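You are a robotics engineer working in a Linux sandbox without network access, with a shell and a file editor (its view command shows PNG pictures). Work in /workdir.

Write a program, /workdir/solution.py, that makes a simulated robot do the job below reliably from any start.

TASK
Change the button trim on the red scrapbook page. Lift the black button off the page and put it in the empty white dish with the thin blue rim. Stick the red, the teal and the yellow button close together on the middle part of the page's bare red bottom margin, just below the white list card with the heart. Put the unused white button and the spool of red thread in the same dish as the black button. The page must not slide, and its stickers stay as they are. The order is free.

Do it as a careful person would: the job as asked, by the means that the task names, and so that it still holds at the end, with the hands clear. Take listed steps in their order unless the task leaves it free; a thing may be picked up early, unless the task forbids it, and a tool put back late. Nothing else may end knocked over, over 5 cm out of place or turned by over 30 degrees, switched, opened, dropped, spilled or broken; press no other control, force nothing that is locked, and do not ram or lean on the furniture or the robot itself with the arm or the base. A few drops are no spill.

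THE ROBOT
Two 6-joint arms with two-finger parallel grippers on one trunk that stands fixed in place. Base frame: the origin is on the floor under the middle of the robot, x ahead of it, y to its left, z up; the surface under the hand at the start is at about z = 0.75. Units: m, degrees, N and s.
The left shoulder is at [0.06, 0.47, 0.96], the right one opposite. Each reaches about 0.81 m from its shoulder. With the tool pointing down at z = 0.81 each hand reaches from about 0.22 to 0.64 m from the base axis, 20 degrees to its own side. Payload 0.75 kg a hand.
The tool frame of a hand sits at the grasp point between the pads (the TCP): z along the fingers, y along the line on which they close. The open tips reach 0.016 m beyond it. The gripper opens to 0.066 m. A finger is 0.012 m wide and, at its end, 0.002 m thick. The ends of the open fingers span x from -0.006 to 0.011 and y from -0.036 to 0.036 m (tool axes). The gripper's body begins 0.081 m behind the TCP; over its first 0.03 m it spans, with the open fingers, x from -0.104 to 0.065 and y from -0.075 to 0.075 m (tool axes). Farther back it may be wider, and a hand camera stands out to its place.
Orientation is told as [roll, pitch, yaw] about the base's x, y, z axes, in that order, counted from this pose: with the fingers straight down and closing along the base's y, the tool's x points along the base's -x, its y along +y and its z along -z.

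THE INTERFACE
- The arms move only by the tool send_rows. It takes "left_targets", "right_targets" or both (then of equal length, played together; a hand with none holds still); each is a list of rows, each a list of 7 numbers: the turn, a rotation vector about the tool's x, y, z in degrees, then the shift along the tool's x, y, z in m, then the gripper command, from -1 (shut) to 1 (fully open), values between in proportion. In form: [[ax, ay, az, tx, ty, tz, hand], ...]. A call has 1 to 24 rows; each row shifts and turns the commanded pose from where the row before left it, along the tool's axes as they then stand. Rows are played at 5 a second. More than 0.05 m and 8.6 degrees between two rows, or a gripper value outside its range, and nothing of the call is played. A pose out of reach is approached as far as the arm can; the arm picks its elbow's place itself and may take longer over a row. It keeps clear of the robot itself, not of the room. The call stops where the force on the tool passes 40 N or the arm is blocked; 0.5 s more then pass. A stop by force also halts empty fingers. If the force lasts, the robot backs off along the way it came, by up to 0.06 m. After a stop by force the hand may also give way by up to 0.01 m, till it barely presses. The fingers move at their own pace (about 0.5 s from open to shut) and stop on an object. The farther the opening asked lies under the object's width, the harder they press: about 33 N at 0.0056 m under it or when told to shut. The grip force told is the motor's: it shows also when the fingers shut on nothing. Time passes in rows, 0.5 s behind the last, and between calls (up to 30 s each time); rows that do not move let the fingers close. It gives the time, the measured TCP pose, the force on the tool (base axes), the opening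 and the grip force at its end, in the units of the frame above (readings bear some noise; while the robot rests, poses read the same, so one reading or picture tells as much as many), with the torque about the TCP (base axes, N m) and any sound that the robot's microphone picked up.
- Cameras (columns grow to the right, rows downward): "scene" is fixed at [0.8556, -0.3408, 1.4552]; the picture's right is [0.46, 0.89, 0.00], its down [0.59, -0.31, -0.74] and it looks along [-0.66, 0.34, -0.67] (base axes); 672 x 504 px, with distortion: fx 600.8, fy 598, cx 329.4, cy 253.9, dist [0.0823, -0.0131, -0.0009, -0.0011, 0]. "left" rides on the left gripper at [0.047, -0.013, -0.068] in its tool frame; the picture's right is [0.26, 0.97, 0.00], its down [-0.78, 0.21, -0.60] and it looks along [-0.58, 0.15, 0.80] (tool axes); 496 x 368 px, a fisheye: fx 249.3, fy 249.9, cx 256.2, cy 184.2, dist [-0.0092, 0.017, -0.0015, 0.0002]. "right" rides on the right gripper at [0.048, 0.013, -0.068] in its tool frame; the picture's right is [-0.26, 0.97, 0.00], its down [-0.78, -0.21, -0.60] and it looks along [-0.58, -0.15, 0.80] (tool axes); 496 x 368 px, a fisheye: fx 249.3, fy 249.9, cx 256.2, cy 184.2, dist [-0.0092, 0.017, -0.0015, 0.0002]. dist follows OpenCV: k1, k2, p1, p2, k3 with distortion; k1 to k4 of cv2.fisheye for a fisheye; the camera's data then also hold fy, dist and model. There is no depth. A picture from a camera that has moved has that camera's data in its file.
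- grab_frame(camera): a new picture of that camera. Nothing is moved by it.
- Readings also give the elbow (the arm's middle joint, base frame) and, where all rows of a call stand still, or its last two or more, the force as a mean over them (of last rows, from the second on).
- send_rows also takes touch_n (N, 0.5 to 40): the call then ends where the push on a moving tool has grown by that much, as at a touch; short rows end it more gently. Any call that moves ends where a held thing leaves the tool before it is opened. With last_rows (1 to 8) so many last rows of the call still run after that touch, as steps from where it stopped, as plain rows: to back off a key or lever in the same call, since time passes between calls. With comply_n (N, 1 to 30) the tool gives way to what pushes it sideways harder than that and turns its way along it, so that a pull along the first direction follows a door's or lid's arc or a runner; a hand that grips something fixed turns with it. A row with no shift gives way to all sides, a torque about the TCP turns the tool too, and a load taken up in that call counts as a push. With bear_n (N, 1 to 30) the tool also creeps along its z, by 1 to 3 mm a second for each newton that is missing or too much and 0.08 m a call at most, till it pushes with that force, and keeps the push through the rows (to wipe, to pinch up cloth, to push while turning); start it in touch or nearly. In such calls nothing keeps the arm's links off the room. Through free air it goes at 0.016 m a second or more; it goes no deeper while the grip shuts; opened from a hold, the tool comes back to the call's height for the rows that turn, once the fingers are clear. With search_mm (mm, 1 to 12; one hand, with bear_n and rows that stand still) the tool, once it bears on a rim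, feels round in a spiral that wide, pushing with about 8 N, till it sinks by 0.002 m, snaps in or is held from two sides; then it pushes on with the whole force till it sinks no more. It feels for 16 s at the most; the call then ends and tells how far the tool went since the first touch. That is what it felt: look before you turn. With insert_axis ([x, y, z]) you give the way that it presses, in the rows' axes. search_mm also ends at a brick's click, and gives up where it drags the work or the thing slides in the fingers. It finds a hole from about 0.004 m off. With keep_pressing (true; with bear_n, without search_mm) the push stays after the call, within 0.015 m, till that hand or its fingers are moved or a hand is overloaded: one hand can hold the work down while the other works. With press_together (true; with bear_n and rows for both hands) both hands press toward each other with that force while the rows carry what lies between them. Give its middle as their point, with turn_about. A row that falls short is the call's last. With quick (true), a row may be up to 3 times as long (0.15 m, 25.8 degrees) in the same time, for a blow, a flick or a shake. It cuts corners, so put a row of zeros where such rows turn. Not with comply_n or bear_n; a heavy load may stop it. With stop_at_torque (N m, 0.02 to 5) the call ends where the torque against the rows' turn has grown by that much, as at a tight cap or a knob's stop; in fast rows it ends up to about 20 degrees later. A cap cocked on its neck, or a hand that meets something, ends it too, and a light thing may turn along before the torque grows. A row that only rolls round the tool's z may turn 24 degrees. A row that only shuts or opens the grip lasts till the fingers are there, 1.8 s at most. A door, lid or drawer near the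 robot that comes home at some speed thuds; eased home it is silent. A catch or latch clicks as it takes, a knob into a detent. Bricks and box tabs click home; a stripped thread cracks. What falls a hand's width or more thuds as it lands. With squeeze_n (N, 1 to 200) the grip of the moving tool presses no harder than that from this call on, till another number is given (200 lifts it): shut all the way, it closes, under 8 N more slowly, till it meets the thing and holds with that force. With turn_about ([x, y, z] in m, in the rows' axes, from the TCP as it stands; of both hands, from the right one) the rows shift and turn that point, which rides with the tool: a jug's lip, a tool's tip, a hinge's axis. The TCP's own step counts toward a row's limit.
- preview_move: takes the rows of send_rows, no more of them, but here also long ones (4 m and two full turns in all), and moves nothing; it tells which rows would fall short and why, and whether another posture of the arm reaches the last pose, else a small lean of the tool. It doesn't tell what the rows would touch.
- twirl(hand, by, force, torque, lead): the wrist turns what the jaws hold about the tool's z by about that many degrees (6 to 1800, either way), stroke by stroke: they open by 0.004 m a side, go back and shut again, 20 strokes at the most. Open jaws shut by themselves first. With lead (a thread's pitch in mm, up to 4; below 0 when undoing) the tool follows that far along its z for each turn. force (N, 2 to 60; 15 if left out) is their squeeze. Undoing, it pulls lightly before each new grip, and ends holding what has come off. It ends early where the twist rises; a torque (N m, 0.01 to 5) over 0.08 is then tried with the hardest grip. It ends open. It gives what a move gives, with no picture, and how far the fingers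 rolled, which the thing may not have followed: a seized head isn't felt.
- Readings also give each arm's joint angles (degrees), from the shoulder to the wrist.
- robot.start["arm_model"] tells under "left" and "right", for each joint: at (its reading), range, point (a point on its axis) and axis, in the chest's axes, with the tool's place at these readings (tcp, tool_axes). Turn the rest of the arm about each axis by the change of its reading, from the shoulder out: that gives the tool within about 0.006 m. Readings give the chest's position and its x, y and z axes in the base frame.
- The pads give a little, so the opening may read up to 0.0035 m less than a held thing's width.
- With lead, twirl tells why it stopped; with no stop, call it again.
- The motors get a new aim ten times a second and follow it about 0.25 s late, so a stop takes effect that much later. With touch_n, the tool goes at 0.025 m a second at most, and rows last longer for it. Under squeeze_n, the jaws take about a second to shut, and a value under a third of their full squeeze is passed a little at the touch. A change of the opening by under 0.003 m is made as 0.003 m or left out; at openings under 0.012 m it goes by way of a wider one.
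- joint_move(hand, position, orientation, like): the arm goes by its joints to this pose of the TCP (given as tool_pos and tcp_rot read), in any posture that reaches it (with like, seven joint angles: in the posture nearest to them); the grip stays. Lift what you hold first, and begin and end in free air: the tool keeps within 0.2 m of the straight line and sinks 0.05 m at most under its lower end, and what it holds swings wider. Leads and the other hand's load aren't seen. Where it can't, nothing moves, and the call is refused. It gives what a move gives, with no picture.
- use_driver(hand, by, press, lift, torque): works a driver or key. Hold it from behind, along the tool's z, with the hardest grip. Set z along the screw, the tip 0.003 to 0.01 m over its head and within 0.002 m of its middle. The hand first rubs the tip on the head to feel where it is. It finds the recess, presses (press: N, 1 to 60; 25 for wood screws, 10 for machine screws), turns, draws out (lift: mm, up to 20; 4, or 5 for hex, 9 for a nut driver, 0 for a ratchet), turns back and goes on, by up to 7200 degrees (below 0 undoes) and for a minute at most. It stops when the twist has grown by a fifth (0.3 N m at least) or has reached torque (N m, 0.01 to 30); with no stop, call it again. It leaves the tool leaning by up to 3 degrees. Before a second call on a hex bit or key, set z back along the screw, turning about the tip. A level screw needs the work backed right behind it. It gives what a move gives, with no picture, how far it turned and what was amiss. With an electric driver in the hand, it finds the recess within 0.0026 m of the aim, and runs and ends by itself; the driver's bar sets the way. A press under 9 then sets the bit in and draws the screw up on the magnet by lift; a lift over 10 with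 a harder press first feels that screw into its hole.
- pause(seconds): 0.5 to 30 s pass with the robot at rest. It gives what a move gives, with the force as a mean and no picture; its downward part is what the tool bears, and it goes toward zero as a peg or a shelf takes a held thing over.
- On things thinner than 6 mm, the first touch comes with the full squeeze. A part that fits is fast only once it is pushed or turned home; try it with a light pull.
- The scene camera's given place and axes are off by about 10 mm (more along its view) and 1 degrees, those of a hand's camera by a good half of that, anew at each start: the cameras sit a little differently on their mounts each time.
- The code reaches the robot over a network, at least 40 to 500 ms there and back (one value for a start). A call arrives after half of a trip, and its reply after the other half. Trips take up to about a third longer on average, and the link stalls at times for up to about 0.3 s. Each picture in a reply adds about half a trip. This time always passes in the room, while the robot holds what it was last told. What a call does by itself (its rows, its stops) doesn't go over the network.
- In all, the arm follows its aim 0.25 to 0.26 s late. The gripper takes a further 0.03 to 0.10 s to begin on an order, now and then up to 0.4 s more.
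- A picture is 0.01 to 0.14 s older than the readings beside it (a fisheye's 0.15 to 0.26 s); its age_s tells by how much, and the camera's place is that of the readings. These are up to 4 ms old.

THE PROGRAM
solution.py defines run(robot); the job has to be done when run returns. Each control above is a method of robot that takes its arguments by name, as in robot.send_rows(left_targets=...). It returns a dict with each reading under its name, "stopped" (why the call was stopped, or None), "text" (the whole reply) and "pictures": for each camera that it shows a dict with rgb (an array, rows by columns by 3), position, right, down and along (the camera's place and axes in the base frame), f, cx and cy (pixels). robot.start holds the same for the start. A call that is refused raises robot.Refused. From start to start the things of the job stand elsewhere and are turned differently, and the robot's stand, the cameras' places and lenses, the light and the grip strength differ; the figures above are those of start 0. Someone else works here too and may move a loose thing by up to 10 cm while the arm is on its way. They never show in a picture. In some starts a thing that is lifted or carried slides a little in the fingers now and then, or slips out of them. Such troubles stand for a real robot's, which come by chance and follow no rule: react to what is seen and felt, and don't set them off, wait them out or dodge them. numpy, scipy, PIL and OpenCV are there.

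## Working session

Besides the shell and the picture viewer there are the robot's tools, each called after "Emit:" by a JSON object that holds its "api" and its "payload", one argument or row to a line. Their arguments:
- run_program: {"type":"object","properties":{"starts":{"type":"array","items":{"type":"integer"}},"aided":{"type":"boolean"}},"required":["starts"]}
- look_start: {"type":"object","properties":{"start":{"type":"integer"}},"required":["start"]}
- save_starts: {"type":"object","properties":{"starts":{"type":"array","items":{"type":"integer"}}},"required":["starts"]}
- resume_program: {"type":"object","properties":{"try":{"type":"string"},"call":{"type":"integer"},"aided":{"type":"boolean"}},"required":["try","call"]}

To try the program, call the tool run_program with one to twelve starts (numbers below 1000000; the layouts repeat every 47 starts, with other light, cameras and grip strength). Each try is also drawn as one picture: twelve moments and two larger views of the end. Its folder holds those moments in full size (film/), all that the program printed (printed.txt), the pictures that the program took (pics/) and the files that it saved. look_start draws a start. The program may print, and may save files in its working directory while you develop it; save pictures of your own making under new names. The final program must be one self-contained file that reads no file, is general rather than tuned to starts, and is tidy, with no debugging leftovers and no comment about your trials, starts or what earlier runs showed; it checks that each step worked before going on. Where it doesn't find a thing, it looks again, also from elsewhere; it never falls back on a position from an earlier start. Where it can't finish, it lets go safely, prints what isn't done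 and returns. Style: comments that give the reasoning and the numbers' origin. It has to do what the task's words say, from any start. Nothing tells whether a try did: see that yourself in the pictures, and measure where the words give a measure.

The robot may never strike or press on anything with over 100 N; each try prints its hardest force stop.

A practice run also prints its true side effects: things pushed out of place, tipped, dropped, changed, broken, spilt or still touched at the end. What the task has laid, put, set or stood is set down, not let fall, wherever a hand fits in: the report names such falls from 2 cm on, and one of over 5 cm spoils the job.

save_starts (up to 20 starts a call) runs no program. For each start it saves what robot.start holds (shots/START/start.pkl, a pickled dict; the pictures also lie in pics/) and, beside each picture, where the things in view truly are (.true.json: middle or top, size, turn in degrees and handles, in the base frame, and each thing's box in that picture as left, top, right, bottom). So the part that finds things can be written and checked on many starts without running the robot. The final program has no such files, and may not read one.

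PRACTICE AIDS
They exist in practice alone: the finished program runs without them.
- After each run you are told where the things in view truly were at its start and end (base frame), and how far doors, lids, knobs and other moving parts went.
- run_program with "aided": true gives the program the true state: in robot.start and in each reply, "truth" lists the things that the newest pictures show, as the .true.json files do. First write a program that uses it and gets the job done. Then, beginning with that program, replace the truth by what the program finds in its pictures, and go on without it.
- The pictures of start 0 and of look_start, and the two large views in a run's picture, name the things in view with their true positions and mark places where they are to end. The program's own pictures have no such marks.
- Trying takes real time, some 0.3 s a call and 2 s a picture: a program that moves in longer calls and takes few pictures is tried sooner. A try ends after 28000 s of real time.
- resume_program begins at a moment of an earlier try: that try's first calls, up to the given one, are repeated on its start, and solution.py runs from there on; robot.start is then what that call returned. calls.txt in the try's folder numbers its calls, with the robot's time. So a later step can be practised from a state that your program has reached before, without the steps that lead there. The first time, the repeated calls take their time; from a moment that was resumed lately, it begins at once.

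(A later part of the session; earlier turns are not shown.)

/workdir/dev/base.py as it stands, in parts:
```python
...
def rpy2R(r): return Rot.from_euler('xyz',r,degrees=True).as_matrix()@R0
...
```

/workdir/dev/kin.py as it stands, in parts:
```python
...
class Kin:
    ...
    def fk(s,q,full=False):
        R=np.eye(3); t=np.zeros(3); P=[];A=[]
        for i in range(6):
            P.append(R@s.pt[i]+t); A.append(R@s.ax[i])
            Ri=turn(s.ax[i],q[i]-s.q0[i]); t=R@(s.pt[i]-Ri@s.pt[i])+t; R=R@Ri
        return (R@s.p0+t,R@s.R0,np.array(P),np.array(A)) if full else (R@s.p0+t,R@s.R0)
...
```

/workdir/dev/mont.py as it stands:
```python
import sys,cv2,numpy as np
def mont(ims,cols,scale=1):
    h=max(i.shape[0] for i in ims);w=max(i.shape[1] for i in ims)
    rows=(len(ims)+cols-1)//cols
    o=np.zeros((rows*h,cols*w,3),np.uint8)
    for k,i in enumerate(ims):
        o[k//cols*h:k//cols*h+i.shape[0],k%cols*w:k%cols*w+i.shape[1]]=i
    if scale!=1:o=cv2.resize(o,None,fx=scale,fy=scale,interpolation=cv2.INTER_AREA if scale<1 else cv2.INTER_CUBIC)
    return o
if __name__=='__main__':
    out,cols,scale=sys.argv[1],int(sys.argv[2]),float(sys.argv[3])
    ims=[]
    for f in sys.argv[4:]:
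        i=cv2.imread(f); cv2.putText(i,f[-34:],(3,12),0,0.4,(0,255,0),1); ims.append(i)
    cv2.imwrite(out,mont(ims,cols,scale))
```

Emit:
{"api": "run_program", "payload": {
  "starts": [0,17],
  "aided": true
}}

```text
start 0: the program ran to its end; ended at 121 s after 101 calls; force stops 0; side effects: none; picture: runs/005_start0/film.png
truly, at the start (base frame, m): self-adhesive button middle [0.571, 0.025, 0.754], turned -70.0 degrees; bead dish middle [0.249, -0.06, 0.762], turned 92.0 degrees; self-adhesive button middle [0.227, 0.207, 0.753], turned -95.0 degrees; page bottom margin top [0.518, 0.004, 0.75], turned -95.0 degrees; self-adhesive button middle [0.415, 0.185, 0.753], turned 90.0 degrees; self-adhesive button middle [0.361, -0.026, 0.753], turned -58.0 degrees; self-adhesive button middle [0.349, -0.204, 0.753], turned -113.0 degrees; thread spool middle [0.342, -0.28, 0.771], turned 44.0 degrees; film strip paper middle [0.543, 0.29, 0.75], its own corners [[0.516, 0.298, 0.75], [0.527, 0.266, 0.75], [0.57, 0.281, 0.75], [0.56, 0.313, 0.75]], 100% lying open; black paper offcut middle [0.516, 0.336, 0.75], its own corners [[0.475, 0.342, 0.75], [0.508, 0.301, 0.75], [0.554, 0.325, 0.75], [0.526, 0.377, 0.75]], 100% lying open; paper camera middle [0.543, 0.312, 0.752], its own corners [[0.525, 0.334, 0.752], [0.514, 0.308, 0.752], [0.561, 0.289, 0.752], [0.572, 0.315, 0.753]], 100% lying open; paper pennant middle [0.546, 0.317, 0.752], its own corners [[0.533, 0.317, 0.752], [0.533, 0.315, 0.752], [0.564, 0.305, 0.753], [0.554, 0.331, 0.752]], 100% lying open; paper word strip middle [0.51, 0.364, 0.751], its own corners [[0.508, 0.378, 0.751], [0.507, 0.35, 0.751], [0.512, 0.349, 0.751], [0.513, 0.378, 0.751]], 100% lying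 open; paper label middle [0.519, 0.358, 0.752], its own corners [[0.519, 0.372, 0.752], [0.514, 0.345, 0.752], [0.519, 0.343, 0.752], [0.524, 0.371, 0.752]], 100% lying open; short piece of twine middle [0.591, 0.037, 0.753]; paper film frame middle [0.582, 0.306, 0.753], its own corners [[0.567, 0.311, 0.752], [0.571, 0.294, 0.752], [0.596, 0.301, 0.753], [0.592, 0.319, 0.753]], 100% lying open
truly, at the end (base frame, m): self-adhesive button middle [0.571, 0.025, 0.754], turned -70.0 degrees; bead dish middle [0.249, -0.06, 0.762], turned 92.0 degrees; self-adhesive button middle [0.227, 0.207, 0.753], turned -95.0 degrees; page bottom margin top [0.518, 0.004, 0.75], turned -95.0 degrees; self-adhesive button middle [0.415, 0.185, 0.753], turned 90.0 degrees; self-adhesive button middle [0.361, -0.026, 0.753], turned -58.0 degrees; self-adhesive button middle [0.349, -0.204, 0.753], turned -113.0 degrees; thread spool middle [0.342, -0.28, 0.771], turned 44.0 degrees; paper word strip middle [0.51, 0.364, 0.751], its own corners [[0.508, 0.378, 0.751], [0.507, 0.35, 0.751], [0.512, 0.349, 0.751], [0.513, 0.378, 0.751]], 100% lying open; black paper offcut middle [0.516, 0.336, 0.75], its own corners [[0.475, 0.342, 0.75], [0.508, 0.301, 0.75], [0.554, 0.325, 0.75], [0.526, 0.377, 0.75]], 100% lying open; paper label middle [0.519, 0.358, 0.752], its own corners [[0.519, 0.372, 0.752], [0.514, 0.345, 0.752], [0.519, 0.343, 0.752], [0.524, 0.371, 0.752]], 100% lying open; ticket booth sticker middle [0.633, -0.131, 0.756], turned -90.0 degrees; starry paper card middle [0.538, 0.376, 0.751], its own corners [[0.517, 0.411, 0.751], [0.513, 0.336, 0.751], [0.56, 0.341, 0.752], [0.562, 0.416, 0.752]], 100% lying open; white tape roll middle [0.545, 0.368, 0.757], turned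 -90.0 degrees; seat ticket middle [0.542, 0.361, 0.752], its own corners [[0.53, 0.383, 0.752], [0.536, 0.336, 0.752], [0.552, 0.339, 0.752], [0.551, 0.386, 0.752]], 100% lying open; paper ticket middle [0.545, 0.369, 0.752], its own corners [[0.526, 0.377, 0.752], [0.545, 0.347, 0.752], [0.564, 0.36, 0.753], [0.544, 0.39, 0.752]], 100% lying open
17  0.92  ] [   0.    35.4 -121.6] d [  1.9  -0.4 -13.2] [-0.8 -1.  -0.4] F [16.5, 10.3, -2.6] gap 0.0 25.4 None []
go t 83.0 cmd [ 0.5276 -0.0895  0.81  ] [   0.    29.8 -101.2] d [-1.8  1.1  2.6] [0.  0.4 0.1] F [-19.0, -10.4, 2.3] gap 0.0661 0.0 None []
go t 85.7 cmd [0.4061 0.0573 0.85  ] [  0.   22.5 -99.3] d [ 1.3 -1.8  3.1] [0.2 0.1 0. ] F [-15.9, -22.2, -1.3] gap 0.0661 0.0 None []
go t 87.8 cmd [ 0.444  -0.0302  0.81  ] [   0.    35.3 -104.7] d [ -4.2  -0.9 -15.8] [-1.5 -1.1 -0.8] F [13.1, 11.4, -6.7] gap 0.0661 0.1 None []
go t 89.7 cmd [ 0.5011 -0.0673  0.81  ] [   0.    20.3 -107.6] d [-2.   1.   3.1] [-0.1  0.4  0.1] F [-18.8, -14.2, 1.9] gap 0.0661 0.1 None []
go t 92.0 cmd [0.4176 0.0499 0.81  ] [   0.    27.4 -106.3] d [-0.6 -2.4  1.1] [-0.3 -0.5 -0.3] F [-12.8, -17.3, 4.1] gap 0.0661 0.0 None []
go t 94.6 cmd [ 0.4203 -0.1368  0.81  ] [  0.   25.4 -91.1] d [ -0.2   1.2 -11. ] [-1.1 -0.1 -0.6] F [12.7, 10.5, -8.8] gap 0.0661 0.1 None []
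go t 97.0 cmd [0.4297 0.0073 0.85  ] [  0.   26.7 -85.7] d [-0.3 -0.9  3.1] [0.3 0.4 0.1] F [-16.2, -17.4, 0.0] gap 0.0661 0.1 None []
go t 99.3 cmd [ 0.4177 -0.1277  0.85  ] [  0.   21.9 -97. ] d [ -1.3   1.1 -10.6] [-1.6 -0.7 -0.5] F [14.4, 10.7, -5.1] gap 0.0661 0.0 None []
go t 101.6 cmd [ 0.4252 -0.0125  0.92  ] [  0.   29.9 -96.6] d [ 0.3 -1.8  1.1] [0.  0.1 0.2] F [-14.3, -14.6, -2.1] gap 0.0661 0.1 None []
go t 103.9 cmd [ 0.4057 -0.0979  0.81  ] [ -0.   34.6 -89.6] d [-1.   3.8  1.5] [0.  0.5 0.1] F [6.1, 4.5, 1.5] gap 0.0661 0.1 None []
go t 106.6 cmd [ 0.5589 -0.0692  0.92  ] [   0.    21.  -123.9] d [-0.3  1.8  2.2] [-0.5  0.4  0.1] F [-27.8, -19.3, -5.1] gap 0.0661 0.0 None []
go t 108.9 cmd [ 0.5318 -0.0207  0.81  ] [   0.    29.2 -105.9] d [3.7 1.1 7.1] [ 0.1  0.3 -0.3] F [6.2, 3.9, 5.5] gap 0.0661 0.0 None []
go t 110.9 cmd [ 0.5325 -0.0511  0.92  ] [   0.    26.4 -113.7] d [ -0.9   1.  -25.5] [-1.7 -1.9 -0.5] F [-0.4, -0.2, -7.5] gap 0.0661 0.1 None []
go t 113.4 cmd [0.4172 0.0361 0.85  ] [  0.   32.9 -99.1] d [ 1.6 -1.4 -8.7] [-0.3 -0.6 -0.3] F [12.3, 12.7, 0.0] gap 0.0661 0.0 None []
go t 115.1 cmd [0.4621 0.0332 0.85  ] [  0.   22.  -91.4] d [-0.1  1.7  3. ] [0.1 0.5 0.1] F [-23.3, -24.8, -0.7] gap 0.0661 0.0 None []
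go t 117.8 cmd [ 0.5915 -0.1038  0.92  ] [   0.   30. -117.] d [ -4.4  -1.8 -27.4] [-2.1 -2.  -0.7] F [-1.1, -0.7, -7.7] gap 0.0661 0.0 None []
go t 120.7 cmd [ 0.38 -0.2   1.  ] [  0.  25. -90.] d [ 3.7  1.5 -5.8] [-1.   0.1 -0.8] F [13.1, 9.1, -0.3] gap 0.0661 0.1 None []

start 17: the program ran to its end; ended at 166 s after 101 calls; force stops 0; side effects: none; picture: runs/005_start17/film.png
truly, at the start (base frame, m): self-adhesive button middle [0.571, 0.025, 0.754], turned -70.0 degrees; bead dish middle [0.293, -0.027, 0.762], turned 34.0 degrees; self-adhesive button middle [0.357, 0.196, 0.753], turned -75.0 degrees; page bottom margin top [0.518, 0.005, 0.75], turned -95.0 degrees; self-adhesive button middle [0.427, 0.223, 0.753], turned 143.0 degrees; self-adhesive button middle [0.418, -0.001, 0.753], turned -25.0 degrees; self-adhesive button middle [0.407, -0.103, 0.753], turned 176.0 degrees; thread spool middle [0.223, -0.168, 0.771], turned 46.0 degrees; ticket booth sticker middle [0.633, -0.131, 0.756], turned -90.0 degrees; long piece of twine middle [0.628, -0.08, 0.755]; scrapbook page middle [0.646, -0.02, 0.752], turned -95.0 degrees; heart sticker middle [0.603, 0.0, 0.752], turned -90.0 degrees; short piece of twine middle [0.591, 0.037, 0.753]; film strip paper middle [0.543, 0.29, 0.75], its own corners [[0.516, 0.298, 0.75], [0.527, 0.266, 0.75], [0.57, 0.281, 0.75], [0.56, 0.314, 0.75]], 100% lying open; black paper offcut middle [0.516, 0.336, 0.75], its own corners [[0.475, 0.343, 0.75], [0.508, 0.301, 0.75], [0.554, 0.325, 0.75], [0.526, 0.377, 0.75]], 100% lying open; paper camera middle [0.543, 0.312, 0.752], its own corners [[0.525, 0.334, 0.752], [0.514, 0.308, 0.752], [0.561, 0.29, 0.752], [0.572, 0.315, 0.753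]], 100% lying open
truly, at the end (base frame, m): self-adhesive button middle [0.571, 0.025, 0.754], turned -70.0 degrees; bead dish middle [0.293, -0.027, 0.762], turned 34.0 degrees; self-adhesive button middle [0.357, 0.196, 0.753], turned -75.0 degrees; page bottom margin top [0.518, 0.005, 0.75], turned -95.0 degrees; self-adhesive button middle [0.427, 0.223, 0.753], turned 143.0 degrees; self-adhesive button middle [0.418, -0.001, 0.753], turned -25.0 degrees; self-adhesive button middle [0.407, -0.103, 0.753], turned 176.0 degrees; thread spool middle [0.223, -0.168, 0.771], turned 46.0 degrees; black paper offcut middle [0.516, 0.336, 0.75], its own corners [[0.475, 0.343, 0.75], [0.508, 0.301, 0.75], [0.554, 0.325, 0.75], [0.526, 0.377, 0.75]], 100% lying open; ticket booth sticker middle [0.633, -0.131, 0.756], turned -90.0 degrees; long piece of twine middle [0.628, -0.08, 0.755]; white tape roll middle [0.544, 0.368, 0.757], turned -90.0 degrees; paper camera middle [0.543, 0.312, 0.752], its own corners [[0.525, 0.334, 0.752], [0.514, 0.308, 0.752], [0.561, 0.29, 0.752], [0.572, 0.315, 0.753]], 100% lying open; paper pennant middle [0.546, 0.317, 0.752], its own corners [[0.533, 0.317, 0.752], [0.533, 0.315, 0.752], [0.563, 0.305, 0.753], [0.554, 0.331, 0.752]], 100% lying open; film strip paper middle [0.543, 0.29, 0.75], its own corners [[0.516, 0.298, 0.75], [0.527, 0.266, 0.75], [0.57, 0.281, 0.75], [0.56, 0.314, 0.75]], 100% lying open; scrapbook page middle [0.646, -0.02, 0.752], turned -95.0 degrees
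.1 cmd [ 0.467  -0.0907  0.92  ] [   0.    35.4 -121.6] d [  0.4  -0.2 -12.1] [-0.8 -1.3 -0.3] F [16.4, 11.8, -2.7] gap 0.0 23.2 None []
go t 113.3 cmd [ 0.5276 -0.0885  0.81  ] [   0.    29.8 -101.2] d [-1.9  1.3  3. ] [ 0.   0.2 -0.1] F [-18.9, -11.4, 2.6] gap 0.066 0.0 None []
go t 116.9 cmd [0.4061 0.0583 0.85  ] [  0.   22.5 -99.3] d [ 2.5 -2.1  4.3] [0.5 0.1 0.2] F [-16.2, -23.9, -0.6] gap 0.066 0.0 None []
go t 119.8 cmd [ 0.444  -0.0292  0.81  ] [   0.    35.3 -104.7] d [ -4.4  -0.6 -14.6] [-1.1 -1.3 -0.3] F [15.0, 14.4, -7.2] gap 0.066 0.1 None []
go t 122.5 cmd [ 0.5011 -0.0663  0.81  ] [   0.    20.3 -107.6] d [-1.4  2.3  3.7] [0.3 0.5 0.2] F [-18.0, -12.9, 1.9] gap 0.066 0.1 None []
go t 125.6 cmd [0.4176 0.0509 0.81  ] [   0.    27.4 -106.3] d [ 1.1 -1.1  5.1] [0.2 0.1 0.1] F [-7.4, -9.6, 2.9] gap 0.066 0.1 None []
go t 129.2 cmd [ 0.4203 -0.1358  0.81  ] [  0.   25.4 -91.1] d [ -2.1   0.6 -11.2] [-0.9 -0.3 -0.3] F [13.3, 11.1, -7.5] gap 0.066 0.0 None []
go t 133.2 cmd [0.4297 0.0083 0.85  ] [  0.   26.7 -85.7] d [-0.3 -1.5  2.7] [ 0.5 -0.   0.3] F [-16.3, -17.9, 0.8] gap 0.066 0.2 None []
go t 136.3 cmd [ 0.4177 -0.1267  0.85  ] [  0.   21.9 -97. ] d [ -2.7   1.9 -11. ] [-1.2 -0.7 -0.2] F [15.5, 12.0, -6.0] gap 0.066 0.2 None []
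go t 139.4 cmd [ 0.4252 -0.0115  0.92  ] [  0.   29.9 -96.6] d [-0.8 -2.1  3.8] [0.4 0.1 0.3] F [-15.0, -15.4, -1.9] gap 0.066 0.3 None []
go t 142.6 cmd [ 0.4057 -0.0969  0.81  ] [ -0.   34.6 -89.6] d [2.4 2.1 3.8] [0.4 0.6 0.4] F [4.9, 4.9, 0.3] gap 0.066 0.1 None []
go t 146.3 cmd [ 0.5589 -0.0682  0.92  ] [   0.    21.  -123.9] d [-2.6  1.   3.5] [0.  0.3 0.3] F [-27.0, -20.3, -5.1] gap 0.066 0.0 None []
go t 149.4 cmd [ 0.5318 -0.0197  0.81  ] [   0.    29.2 -105.9] d [2.9 1.1 9.7] [0.5 0.7 0.2] F [6.5, 2.6, 5.0] gap 0.066 0.0 None []
go t 152.3 cmd [ 0.5325 -0.0501  0.92  ] [   0.    26.4 -113.7] d [ -2.7  -0.  -21.2] [-0.8 -1.5  0. ] F [10.2, 7.8, -4.9] gap 0.066 0.0 None []
go t 155.7 cmd [0.4172 0.0371 0.85  ] [  0.   32.9 -99.1] d [ 1.6 -1.5 -5.6] [-0.3 -0.7 -0.4] F [11.2, 12.0, -0.9] gap 0.066 0.1 None []
go t 158.2 cmd [0.4621 0.0342 0.85  ] [  0.   22.  -91.4] d [ 0.5 -0.   4.2] [0.4 0.2 0.3] F [-24.0, -26.1, -1.4] gap 0.066 0.1 None []
go t 161.8 cmd [ 0.5915 -0.1028  0.92  ] [   0.   30. -117.] d [ -2.2  -0.7 -21.7] [-1.4 -1.6 -0.2] F [-3.9, -1.6, -8.1] gap 0.066 0.0 None []
go t 165.4 cmd [ 0.38 -0.2   1.  ] [  0.  25. -90.] d [ 3.8  0.3 -4.3] [-0.6 -0.  -0.5] F [15.8, 9.0, 0.1] gap 0.066 0.1 None []
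```

```bash
cd /workdir; ls runs/005_start0/pics/*.png | tr '\n' ' ' | sed 's#runs/005_start0/pics/##g'; L=($(ls runs/005_start0/pics/*left.png)); S=($(ls runs/005_start0/pics/*scene.png)); python3 dev/mont.py dev/b.png 4 1 ${L[@]:1:12}; python3 dev/mont.py dev/a.png 2 1 ${S[@]:2:4}
```

```text
000_left.png 000_right.png 000_scene.png 001_scene.png 005_left.png 007_left.png 010_left.png 012_left.png 013_scene.png 015_left.png 017_left.png 020_left.png 022_left.png 024_left.png 027_left.png 029_left.png 032_left.png 034_left.png 035_scene.png 037_left.png 039_left.png 042_left.png 044_left.png 047_left.png 049_left.png 051_left.png 054_left.png 056_left.png 058_left.png 064_right.png 066_right.png 069_right.png 071_right.png 072_scene.png 074_right.png 076_right.png 079_right.png 081_right.png 083_right.png 086_right.png 088_right.png 091_right.png 093_right.png 094_scene.png 096_right.png 098_right.png 101_right.png 103_right.png 105_right.png 108_right.png 110_right.png 112_right.png 115_right.png 117_right.png 
```

View /workdir/dev/b.png

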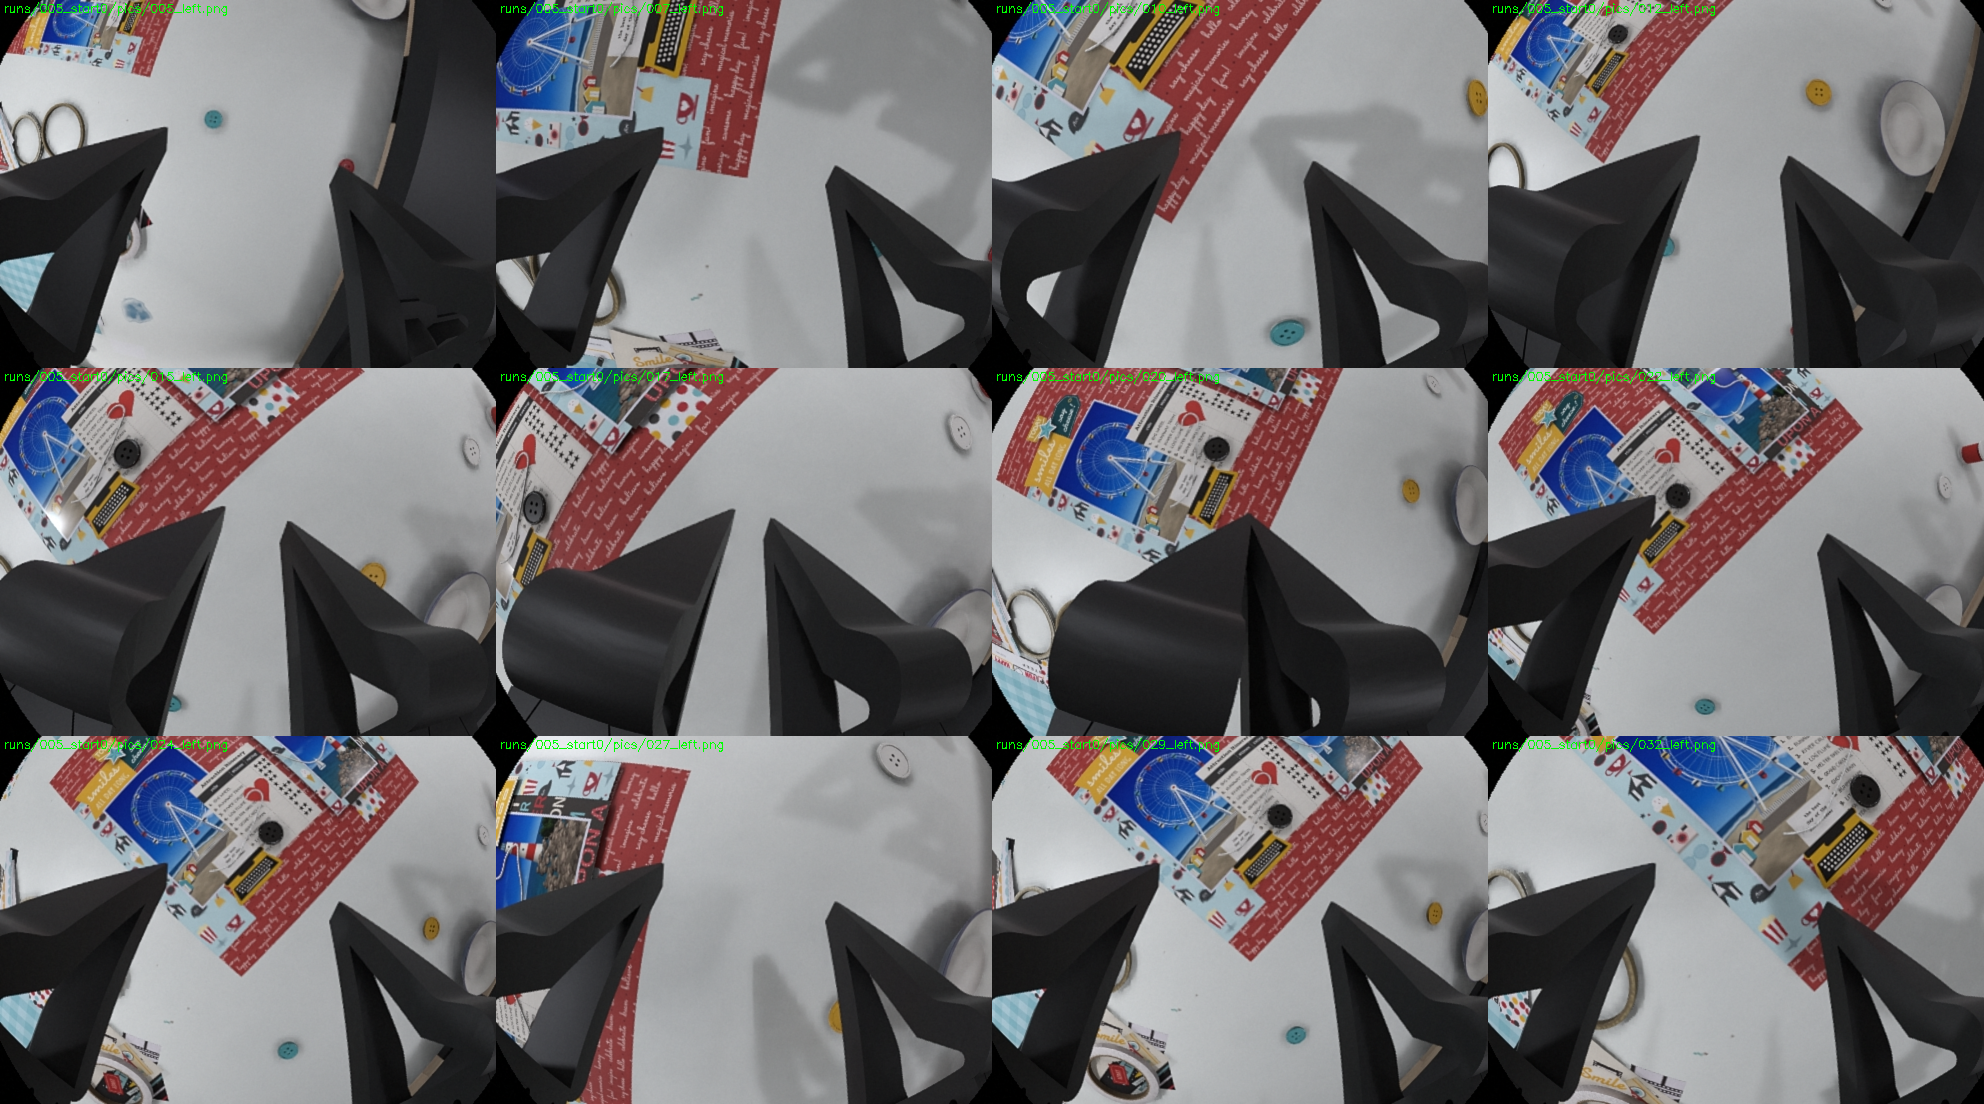

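View /workdir/dev/a.png

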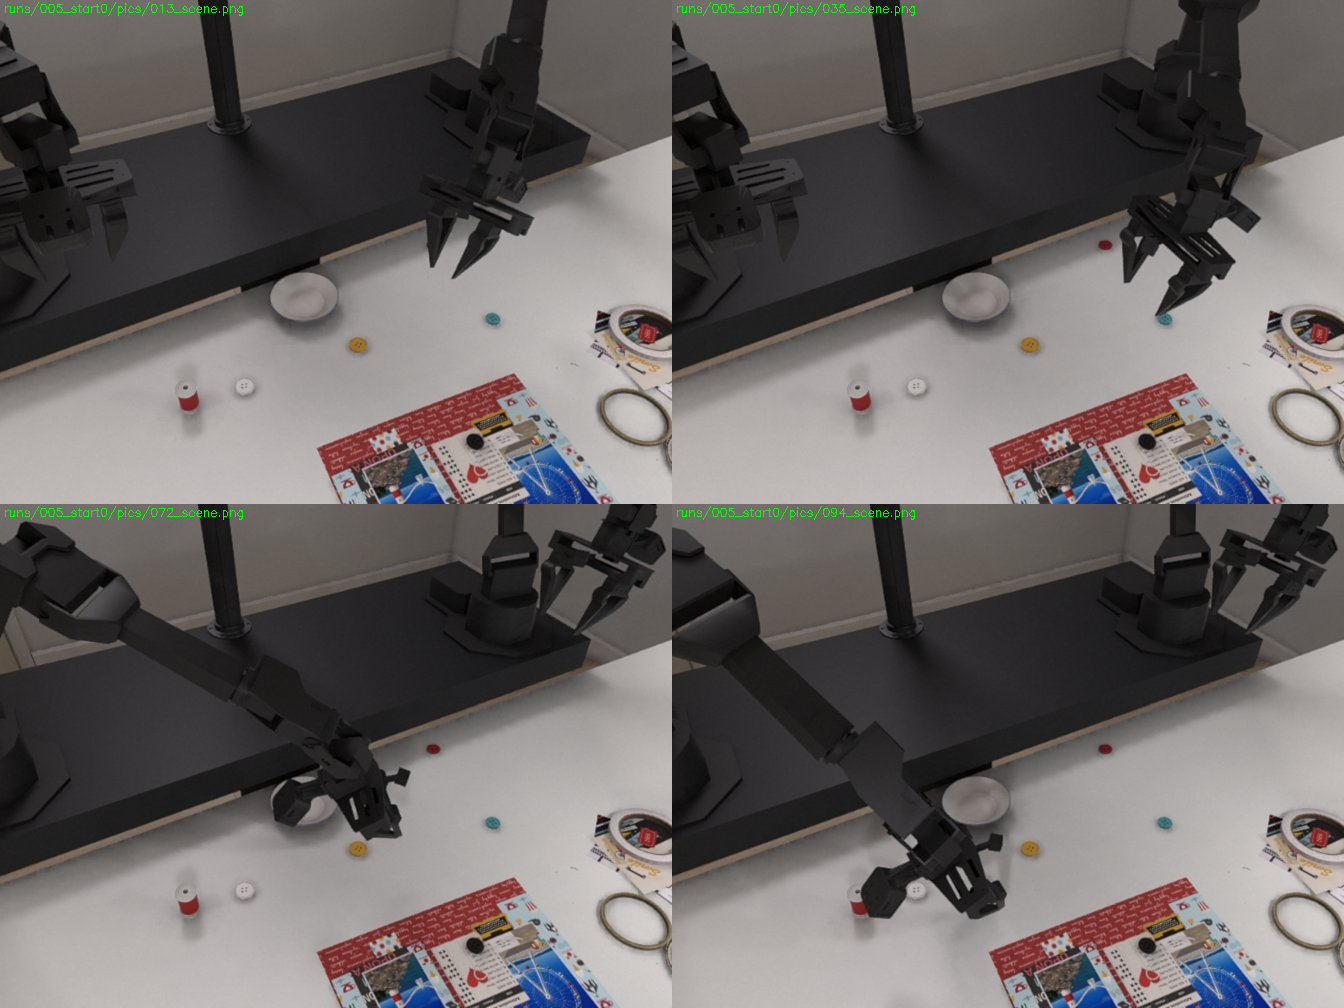

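```bash
cd /workdir; cat > dev/cam.py <<'E'
import numpy as np,cv2,pickle,json
from scipy.spatial.transform import Rotation as Rot
from scipy.optimize import least_squares
np.set_printoptions(precision=2,suppress=True,linewidth=200)
class Cam:
    def __init__(s,pic):
        s.rgb=pic['rgb']; s.p=np.array(pic['position'],float)
        s.R=Rot.from_matrix(np.column_stack([pic['right'],pic['down'],pic['along']])).as_matrix()
        s.f=np.array([pic['f'],pic['fy']]); s.c=np.array([pic['cx'],pic['cy']]); s.d=np.array(pic['dist']); s.fish=pic['model']=='fisheye'
    def pix(s,v):
        d=s.d
        if s.fish:
            r=np.hypot(v[...,0],v[...,1])+1e-12; t=np.arctan2(r,v[...,2]); t2=t*t
            return v[...,:2]*(t*(1+t2*(d[0]+t2*(d[1]+t2*(d[2]+t2*d[3]))))/r)[...,None]*s.f+s.c
        x=v[...,0]/v[...,2];y=v[...,1]/v[...,2];r2=x*x+y*y;k=1+r2*(d[0]+r2*(d[1]+r2*d[4]))
        return np.stack([x*k+2*d[2]*x*y+d[3]*(r2+2*x*x),y*k+d[2]*(r2+2*y*y)+2*d[3]*x*y],-1)*s.f+s.c
    def proj(s,P,p=None,R=None):
        return s.pix((np.asarray(P)-(s.p if p is None else p))@(s.R if R is None else R))
    def ray(s,uv):
        uv=np.asarray(uv,float).reshape(-1,2); m=(uv-s.c)/s.f; d=s.d
        if s.fish:
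            r=np.linalg.norm(m,axis=1)+1e-12; t=r.copy()
            for _ in range(8): t2=t*t; t=r/(1+t2*(d[0]+t2*(d[1]+t2*(d[2]+t2*d[3]))))
            return np.column_stack([m*(np.sin(t)/r)[:,None],np.cos(t)])
        n=cv2.undistortPoints(m[:,None],np.eye(3),d)[:,0]; v=np.column_stack([n,np.ones(len(n))]); return v/np.linalg.norm(v,axis=1)[:,None]
    def hit(s,uv,z):
        v=s.ray(uv)@s.R.T; return s.p+v*((z-s.p[2])/v[:,2])[:,None]
    def rect(s,x0,y0,nx,ny,res,z):
        X,Y=np.meshgrid(x0+res*np.arange(nx),y0-res*np.arange(ny)); uv=s.proj(np.stack([X,Y,X*0+z],-1)).astype(np.float32)
        return cv2.remap(s.rgb,uv[...,0],uv[...,1],cv2.INTER_CUBIC)
def load(run):
    st,log=pickle.load(open(run+'/log.pkl','rb')); last=dict(st); out=[]
    for tag,rep,cmd in log:
        last={**last,**rep}
        if tag.startswith('look'):
            c=tag.split()[1]; out.append(dict(name=c,cam=Cam(rep['pictures'][c]),rd=last,truth=rep.get('truth'),cmd=cmd))
    return st,out
E
cat > /tmp/t.py <<'E'
import sys; sys.path.insert(0,'dev')
from cam import *
from base import *
st,V=load('runs/005_start0')
for v in V[1:4]:
    print(v['name'],[(t['name'],t.get('centre'),t.get('box')) for t in v['truth']][:8])
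for v in V[1:4]:
    h=v['name']; p=np.array(v['rd'][h+'_tool_pos']); R=rpy2R(v['rd'][h+'_tcp_rot'])
    print((v['cam'].p-p)@R*1000, Rot.from_matrix(R.T@v['cam'].R).as_rotvec(degrees=True))
E
python3 /tmp/t.py
```

```text
left [('self-adhesive button', [0.571, 0.025, 0.754], None), ('bead dish', [0.249, -0.06, 0.762], None), ('self-adhesive button', [0.227, 0.207, 0.753], None), ('page bottom margin', None, None), ('self-adhesive button', [0.415, 0.185, 0.753], None), ('self-adhesive button', [0.361, -0.026, 0.753], None), ('self-adhesive button', [0.349, -0.204, 0.753], None), ('thread spool', [0.342, -0.28, 0.771], None)]
left [('self-adhesive button', [0.571, 0.025, 0.754], None), ('bead dish', [0.249, -0.06, 0.762], None), ('self-adhesive button', [0.227, 0.207, 0.753], None), ('page bottom margin', None, None), ('self-adhesive button', [0.415, 0.185, 0.753], None), ('self-adhesive button', [0.361, -0.026, 0.753], None), ('self-adhesive button', [0.349, -0.204, 0.753], None), ('thread spool', [0.342, -0.28, 0.771], None)]
left [('self-adhesive button', [0.571, 0.025, 0.754], None), ('bead dish', [0.249, -0.06, 0.762], None), ('self-adhesive button', [0.227, 0.207, 0.753], None), ('page bottom margin', None, None), ('self-adhesive button', [0.415, 0.185, 0.753], None), ('self-adhesive button', [0.361, -0.026, 0.753], None), ('self-adhesive button', [0.349, -0.204, 0.753], None), ('thread spool', [0.342, -0.28, 0.771], None)]
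[ 47.56 -12.2  -67.71] [-31.17 -23.98  72.5 ]
[ 47.44 -12.38 -67.43] [-31.18 -24.    72.45]
[ 47.5  -12.26 -67.44] [-31.18 -23.97  72.44]
```

```bash
cd /workdir; cat > dev/bundle.py <<'E'
import sys; sys.path.insert(0,'dev')
from cam import *
from scipy.sparse import lil_matrix
def run(runs):
    V=[]
    for r in runs:
        st,v=load(r)
        for x in v: x['run']=r; x['btn']=[t['centre'] for t in st['truth'] if t['name']=='self-adhesive button']; x['mg']=[t['top'] for t in st['truth'] if 'margin' in t['name']][0]
        V+=[x for i,x in enumerate(v) if x['name']!='scene' or i==0]
    sift=cv2.SIFT_create(2500,contrastThreshold=0.02)
    F=[]
    for v in V:
        c=v['cam']; res=0.0005; mg=v['mg']; x0=mg[0]-0.08; y0=mg[1]+0.2
        im=c.rect(x0,y0,800,880,res,0.7515); g=cv2.cvtColor(im,cv2.COLOR_RGB2GRAY)
        dark=cv2.morphologyEx((im.max(2)<62).astype(np.uint8),cv2.MORPH_OPEN,np.ones((15,15),np.uint8)); m=1-cv2.dilate(dark,np.ones((21,21),np.uint8))
        kp,de=sift.detectAndCompute(g,m)
        if len(kp)<5: F.append(None); continue
        P=np.array([[x0+res*k.pt[0],y0-res*k.pt[1],0.7515] for k in kp]); F.append((P-[mg[0],mg[1],0],c.proj(P),de))
    par={}
    def find(a):
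        while par.setdefault(a,a)!=a: par[a]=par[par[a]]; a=par[a]
        return a
    bf=cv2.BFMatcher()
    for i in range(len(V)):
        for j in range(i):
            if F[i] is None or F[j] is None: continue
            M=[(m.queryIdx,m.trainIdx) for m,n in bf.knnMatch(F[i][2],F[j][2],k=2) if m.distance<0.7*n.distance and np.linalg.norm(F[i][0][m.queryIdx]-F[j][0][m.trainIdx])<0.05]
            if len(M)<15: continue
            M=np.array(M); H,inl=cv2.findHomography(F[i][0][M[:,0],:2]*1000,F[j][0][M[:,1],:2]*1000,cv2.RANSAC,0.8)
            if H is None or inl.sum()<15: continue
            for a,b in M[inl[:,0]>0]: par[find((i,a))]=find((j,b))
    T={}
    for a in list(par): T.setdefault(find(a),[]).append(a)
    T=[t for t in T.values() if len(t)>=4 and len({a[0] for a in t})==len(t)]
    obs=[(i,k,*F[i][1][a]) for k,t in enumerate(T) for i,a in t]; obs=np.array(obs)
    X0=np.array([np.median([F[i][0][a] for i,a in t],0) for t in T])
    bo=[]
    for i,v in enumerate(V):
        c=v['cam']; hsv=cv2.cvtColor(c.rgb,cv2.COLOR_RGB2HSV)
        for B in v['btn'][1:4]:
            im=c.rect(B[0]-0.05,B[1]+0.05,200,200,0.0005,0.753); hsv=cv2.cvtColor(im,cv2.COLOR_RGB2HSV)
            m=cv2.morphologyEx(((hsv[...,1]>70)&(hsv[...,2]>55)).astype(np.uint8),cv2.MORPH_CLOSE,np.ones((5,5),np.uint8))
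            for cn in cv2.findContours(m,cv2.RETR_EXTERNAL,cv2.CHAIN_APPROX_NONE)[0]:
                A=cv2.contourArea(cn)
                if 1200<A<3600:
                    (u,w),(a,b),_=cv2.fitEllipse(cn)
                    if min(a,b)/max(a,b)>0.8 and abs(A/(np.pi*a*b/4)-1)<0.02 and np.hypot(u-100,w-100)<60: bo.append((i,*B,*c.proj([B[0]-0.05+u*0.0005,B[1]+0.05-w*0.0005,0.753])))
    bo=np.array(bo); n=len(V); print(n,len(T),len(obs),len(bo))
    vi=obs[:,0].astype(int); ki=obs[:,1].astype(int); bi=bo[:,0].astype(int)
    sel=[np.where(vi==i)[0] for i in range(n)]; bsel=[np.where(bi==i)[0] for i in range(n)]
    def poses(x): return [(v['cam'].p+x[6*i:6*i+3]*1e-3,Rot.from_rotvec(x[6*i+3:6*i+6]*0.005).as_matrix()@v['cam'].R) for i,v in enumerate(V)]
    def f(x):
        X=X0+x[6*n:].reshape(-1,3)*1e-3; r=np.zeros((len(obs),2)); rb=np.zeros((len(bo),2))
        for i,(p,R) in enumerate(poses(x)):
            mg=V[i]['mg']
            r[sel[i]]=V[i]['cam'].proj(X[ki[sel[i]]]+[mg[0],mg[1],0],p,R)-obs[sel[i],2:]
            rb[bsel[i]]=V[i]['cam'].proj(bo[bsel[i],1:4],p,R)-bo[bsel[i],4:]
        return np.r_[r.ravel()/0.4,rb.ravel()/0.7,x[6*n+2::3]/1.5,x[:6*n]/30]
    N=6*n+3*len(T); S=lil_matrix((2*len(obs)+2*len(bo)+len(T)+6*n,N))
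    for m in range(len(obs)): S[2*m:2*m+2,6*vi[m]:6*vi[m]+6]=1; S[2*m:2*m+2,6*n+3*ki[m]:6*n+3*ki[m]+3]=1
    o=2*len(obs)
    for m in range(len(bo)): S[o+2*m:o+2*m+2,6*bi[m]:6*bi[m]+6]=1
    o+=2*len(bo)
    for k in range(len(T)): S[o+k,6*n+3*k+2]=1
    for k in range(6*n): S[o+len(T)+k,k]=1
    from scipy.optimize._numdiff import approx_derivative,group_columns
    from scipy.sparse.linalg import spsolve
    import scipy.sparse as sp
    S=S.tocsr(); G=group_columns(S); x=np.zeros(N)
    for it in range(14):
        r=f(x); Jm=approx_derivative(f,x,method='2-point',sparsity=(S,G)); w=1/(1+(r/max(2,40*0.5**it))**2)
        Jw=sp.diags(w)@Jm; x-=spsolve((Jm.T@Jw).tocsc(),Jw.T@r)
    r=f(x); print('rms',np.median(abs(r[:2*len(obs)]))*0.4,np.median(abs(r[2*len(obs):o]))*0.7)
    for i,(p,R) in enumerate(poses(x)): V[i]['true']=(p,R); V[i]['n']=len(sel[i])
    return V,X0+x[6*n:].reshape(-1,3)*1e-3
if __name__=='__main__':
    V,X=run(sys.argv[2:]); pickle.dump((V,X),open(sys.argv[1],'wb'))
E
time python3 dev/bundle.py dev/b1.pkl runs/005_start0 runs/005_start17
cat > /tmp/t.py <<'E'
import sys; sys.path.insert(0,'dev')
from cam import *
from base import *
V,X=pickle.load(open('dev/b1.pkl','rb'))
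for v in V[:47]:
    c=v['cam']; p,R=v['true']; h=v['name']
    if v['n']<30: continue
    if h=='scene': print(h,(p-c.p)*1e3,Rot.from_matrix(R@c.R.T).as_rotvec(degrees=True)); continue
    tp=np.array(v['rd'][h+'_tool_pos']); tt=p+R@c.R.T@(tp-c.p)
    print(h[0],v['n'],np.round(np.array(v['rd'][h+'_joint angles'])[[0,1,3,4,5,6]]).astype(int),'tcp',np.round((tt-tp)*1e3,1),'rot',np.round(Rot.from_matrix(R@c.R.T).as_rotvec(degrees=True),1))
E
python3 /tmp/t.py
```

```text
94 5180 71490 136
rms 0.09905749241678308 0.357492255682871
scene [-6.23  0.43 -6.98] [ 0.23  0.13 -1.16]
l 345 [ 30   5 100  24  65 111] tcp [-1.4 -6.4 -8.4] rot [ 3.5 -1.5 -0.7]
l 543 [28 47 69 28 59 97] tcp [-6.5 -7.8 -9.1] rot [ 3.5 -1.3 -1.4]
l 360 [ 33  42  82  31  39 118] tcp [ -6.7 -10.4  -7.4] rot [ 2.7 -1.4 -2. ]
l 792 [ 42  19 100  26  36 134] tcp [ -4.9 -10.8  -7.3] rot [ 2.2 -1.9 -1.7]
l 1072 [ 46  42  70  10  43 158] tcp [ -4.8 -11.1  -6.3] rot [ 2.  -2.5 -1.3]
l 693 [ 50  50  64  13  41 155] tcp [ -5.8 -10.5  -6.4] rot [ 1.7 -2.4 -1.5]
l 1280 [ 29  44  60  32  61 115] tcp [ -6.7 -10.4 -10.9] rot [ 3.5 -1.3 -0.6]
l 1367 [ 40  43  62  16  48 150] tcp [ -5.1 -12.   -7.9] rot [ 2.5 -2.2 -0.8]
l 1370 [ 31  42  63  22  51 138] tcp [ -5.  -12.2  -8.1] rot [ 3.  -1.7 -0.8]
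l 438 [ 48  62  42  29  55 122] tcp [ -7.7  -8.1 -10.4] rot [ 2.6 -2.  -0.7]
l 1306 [ 30  44  59  21  56 137] tcp [ -4.8 -11.4  -8.5] rot [ 3.1 -1.7 -0.6]
l 900 [ 27  50  63  23  46 132] tcp [ -5.3 -12.3  -7.2] rot [ 3.  -1.4 -1.3]
l 906 [ 37  34  72  19  64 118] tcp [-3.8 -7.2 -9. ] rot [ 3.  -2.1 -0.7]
l 1020 [ 34  57  48  15  53 146] tcp [ -4.8 -11.3  -6.7] rot [ 2.8 -2.  -0.8]
l 973 [ 34  43  74  34  46 113] tcp [ -7.7 -10.   -9.5] rot [ 3.  -1.5 -1.6]
l 783 [ 52  48  59   9  50 159] tcp [ -4.3 -10.   -6.8] rot [ 1.7 -2.7 -0.9]
l 668 [24 46 72 38 53 94] tcp [ -8.3  -9.8 -10.1] rot [ 3.5 -0.9 -1.6]
l 1277 [ 31  43  60  27  67 113] tcp [ -5.4  -8.8 -10.4] rot [ 3.6 -1.5 -0.5]
l 124 [ 35  32 101  30  33 119] tcp [-5.5 -9.7 -6.1] rot [ 2.4 -1.4 -2.5]
l 911 [ 34  23  95  34  40 119] tcp [ -6.1 -10.8  -8.5] rot [ 2.7 -1.5 -1.7]
l 1277 [ 34  48  58  19  53 137] tcp [ -5.  -10.8  -7.9] rot [ 2.9 -1.9 -0.8]
l 895 [ 39  42  76  22  43 133] tcp [ -5.5 -10.4  -7.6] rot [ 2.5 -1.9 -1.5]
l 351 [ 45  40  76  25  53 114] tcp [-5.4 -6.1 -9.1] rot [ 2.6 -2.1 -1.5]
r 280 [ 30   3 101  24  65 111] tcp [-8.2 -4.8 -8.7] rot [-0.8 -0.9 -1.1]
r 398 [ 31  32 100  48  27 105] tcp [-12.7   2.5  -7.1] rot [-0.5 -0.2 -0.5]
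r 1174 [ 31  38  65  26  54 129] tcp [-12.3  -0.4  -7.8] rot [-0.4 -0.5 -1. ]
r 342 [ 49  37  81  17  38 146] tcp [-12.3   1.9  -3.4] rot [ 0.3 -0.6 -0.6]
r 291 [ 51  49  67  20  35 145] tcp [-12.9   2.2  -3.1] rot [ 0.3 -0.5 -0.6]
r 696 [ 28  48  62  30  59 107] tcp [-11.7  -2.4  -7.8] rot [-0.8 -0.7 -0.9]
r 787 [ 39  25  92  22  33 145] tcp [-12.3   3.2  -5.9] rot [ 0.2 -0.5 -0.6]
r 830 [ 32  47  70  31  46 115] tcp [-12.5  -0.5  -6.8] rot [-0.5 -0.6 -0.8]
r 283 [ 53  50  53  12  57 148] tcp [-11.7  -1.2  -2.6] rot [ 0.4 -0.7 -0.9]
r 247 [ 43  42  85  40  29 116] tcp [-12.7   1.4  -5. ] rot [-0.1 -0.4 -0.5]
r 593 [ 39  47  66  15  50 138] tcp [-12.6   0.7  -4.6] rot [-0.1 -0.8 -0.7]
r 206 [ 52  50  63  14  42 150] tcp [-12.9   1.3  -2.5] rot [ 0.4 -0.6 -0.7]
r 226 [ 35  33  98  34  39 101] tcp [-10.5  -1.3  -5.9] rot [-0.6 -0.5 -0.5]
r 497 [ 46  45  64  25  54 120] tcp [-10.2  -3.   -5.1] rot [-0.2 -0.8 -0.9]
r 284 [ 38  29  96  23  44 119] tcp [-10.3  -1.   -5. ] rot [-0.4 -0.6 -0.6]
r 568 [ 45  33  73  23  52 131] tcp [-10.5  -2.3  -5.7] rot [-0.  -0.7 -0.9]
r 209 [ 37  33 100  52  36  86] tcp [-10.9  -1.6  -7.9] rot [-0.7 -0.5 -0.5]
r 1213 [ 37  52  37   8  72 159] tcp [-13.1   1.7  -5.2] rot [-0.1 -0.7 -1.2]
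r 1197 [ 38  57  49  22  51 134] tcp [-12.9   0.5  -5.3] rot [-0.2 -0.7 -0.9]
r 1263 [ 38  48  50  15  62 147] tcp [-12.9   0.4  -5.2] rot [-0.2 -0.7 -1.1]
r 322 [ 49  44  70  26  40 132] tcp [-12.1  -0.1  -4.1] rot [ 0.1 -0.6 -0.7]
r 671 [ 47  59  36  16  68 134] tcp [-11.4  -3.   -3.9] rot [-0.1 -0.8 -1.2]
r 1216 [ 30  49  49  19  60 140] tcp [-13.2   0.9  -6.5] rot [-0.4 -0.5 -1.1]
real	2m43.651s
user	3m30.646s
sys	0m4.089s
```

```bash
cd /workdir; cat dev/base.py dev/kin.py > dev/rk.py; cat > /tmp/t.py <<'E'
import sys; sys.path.insert(0,'dev')
from cam import *
from rk import *
V,X=pickle.load(open('dev/b1.pkl','rb'))
for run in ['runs/005_start0','runs/005_start17']:
  st,_=load(run)
  for h in ['left','right']:
    k=Kin(st,h); W=[v for v in V if v['run']==run and v['name']==h and v['n']>150]
    D=[]
    for v in W:
        q=np.array(v['rd'][h+'_joint angles'])[J]; tp=np.array(v['rd'][h+'_tool_pos']); tR=rpy2R(v['rd'][h+'_tcp_rot'])
        _,_,P,A=k.fk(q,True); c=v['cam']
        m=[(0.8,(P[1]+P[2])/2,1),(0.6,(P[2]+P[4])/2,2),(0.9,P[4]+0.45*(tp-P[4]),5)]
        tq=np.array([sum(np.cross(x-P[j],[0,0,-9.8*mm])@A[j] for mm,x,l in m if l>=j) for j in range(6)])
        tq[5]=np.cross(-0.02*tR[:,0],[0,0,-9])@A[5]
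        F=np.array(v['rd'][h+'_ft_force']);M=np.array(v['rd'][h+'_moment'])
        fr=np.array([(np.cross(tp-P[j],F)+M)@A[j] for j in range(6)])
        D.append((P,A,tp,tR,c,v['true'],tq,fr))
    def f(x,mode):
        out=[]
        for P,A,tp,tR,c,(p,R),tq,fr in D:
            dq=np.radians(x[:6]+(x[12:18]*tq if mode>0 else 0)+(x[18:24]*np.tanh(fr/0.1) if mode>1 else 0)+(x[24:30]*np.tanh(tq/0.05) if mode>2 else 0))
            cp=c.p+tR@x[6:9]*1e-3; cR=Rot.from_rotvec(tR@np.radians(x[9:12])).as_matrix()@c.R
            for j in range(5,-1,-1):
                Rj=Rot.from_rotvec(A[j]*dq[j]).as_matrix(); cp=P[j]+Rj@(cp-P[j]); cR=Rj@cR
            l=c.R.T@(tp-c.p)
            out.append(np.r_[((cp+cR@l)-(p+R@l))*1e3,Rot.from_matrix(cR@R.T).as_rotvec(degrees=True)*4])
        return np.array(out)
    for mode in range(4):
        s=least_squares(lambda x:np.r_[f(x,mode).ravel()/0.4,x[:6]/2,x[6:9]/4,x[9:12]/0.5,x[12:]/1],np.zeros(30))
        r=f(s.x,mode); print(run[-7:],h,mode,'rms mm',r[:,:3].std(0),'deg',r[:,3:].std(0)/4); 
        if mode in(0,3): print('    ',s.x[:6],s.x[6:12],s.x[12:].reshape(3,6).round(2).tolist() if mode else '')
E
python3 /tmp/t.py
```

```text
_start0 left 0 rms mm [0.97 0.63 0.6 ] deg [0.07 0.1  0.03]
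     [ 1.82  0.54 -0.38 -4.29 -0.44  2.05] [ 2.97  1.07  3.35  0.15  0.06 -0.18] 
_start0 left 1 rms mm [0.94 0.64 0.47] deg [0.07 0.1  0.02]
_start0 left 2 rms mm [0.91 0.61 0.44] deg [0.07 0.1  0.03]
_start0 left 3 rms mm [0.9  0.61 0.44] deg [0.07 0.1  0.03]
     [ 1.82  0.79 -1.43 -3.76 -0.37  1.99] [ 2.89  1.37  2.63  0.09 -0.06 -0.18] [[-0.0, -0.04, 0.39, -0.61, -0.63, 0.01], [-0.02, 0.02, -0.01, 0.04, 0.0, 0.01], [0.0, 0.2, -0.36, 0.57, -0.14, 0.14]]
_start0 right 0 rms mm [0.71 1.12 1.15] deg [0.11 0.12 0.05]
     [ 0.72 -0.43 -0.06 -1.23 -0.54  1.84] [-10.4   -9.11   5.43  -0.04  -0.13   0.17] 
_start0 right 1 rms mm [0.73 0.99 1.03] deg [0.11 0.12 0.08]
_start0 right 2 rms mm [0.71 0.96 0.99] deg [0.11 0.12 0.07]
_start0 right 3 rms mm [0.7  0.96 0.99] deg [0.11 0.11 0.08]
     [ 0.76  0.09 -0.54 -0.85 -0.52  1.75] [-9.38 -8.4   3.89 -0.24  0.01  0.14] [[0.0, -0.06, 0.22, 1.88, -0.63, -0.02], [-0.02, -0.01, 0.08, -0.02, -0.06, -0.02], [0.0, 0.02, -0.14, -0.08, 0.13, -0.34]]
start17 left 0 rms mm [0.49 1.09 0.56] deg [0.09 0.06 0.05]
     [-0.27  0.38 -0.66  0.78  1.54  1.14] [ 4.41  1.34 -7.95 -0.12 -0.25 -0.04] 
start17 left 1 rms mm [0.46 1.09 0.42] deg [0.1  0.05 0.03]
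start17 left 2 rms mm [0.46 1.08 0.35] deg [0.1  0.05 0.03]
start17 left 3 rms mm [0.45 1.07 0.35] deg [0.1  0.05 0.03]
     [-0.3   0.73 -1.31  0.08  1.56  1.04] [ 4.19  2.02 -8.57 -0.19 -0.43 -0.06] [[-0.0, -0.05, 0.24, -1.02, -0.44, 0.01], [0.0, 0.04, -0.0, 0.02, -0.0, 0.01], [0.0, 0.18, -0.33, -0.61, -0.12, 0.24]]
start17 right 0 rms mm [0.98 1.06 1.16] deg [0.1  0.12 0.04]
     [ 1.2  -0.54  0.07 -2.56 -0.73 -0.29] [-3.42 -4.07  3.19 -0.2   1.11 -0.07] 
start17 right 1 rms mm [1.02 0.93 1.01] deg [0.11 0.12 0.07]
start17 right 2 rms mm [1.   0.92 0.99] deg [0.11 0.12 0.06]
start17 right 3 rms mm [1.   0.92 0.99] deg [0.11 0.12 0.06]
     [ 1.22 -0.03 -0.55 -1.94 -0.74 -0.39] [-2.52 -3.53  1.76 -0.34  1.23 -0.05] [[0.0, -0.05, 0.25, 1.43, -0.58, 0.0], [-0.02, 0.0, 0.04, 0.03, -0.05, -0.02], [0.0, -0.01, -0.14, 0.28, 0.1, 0.05]]
```

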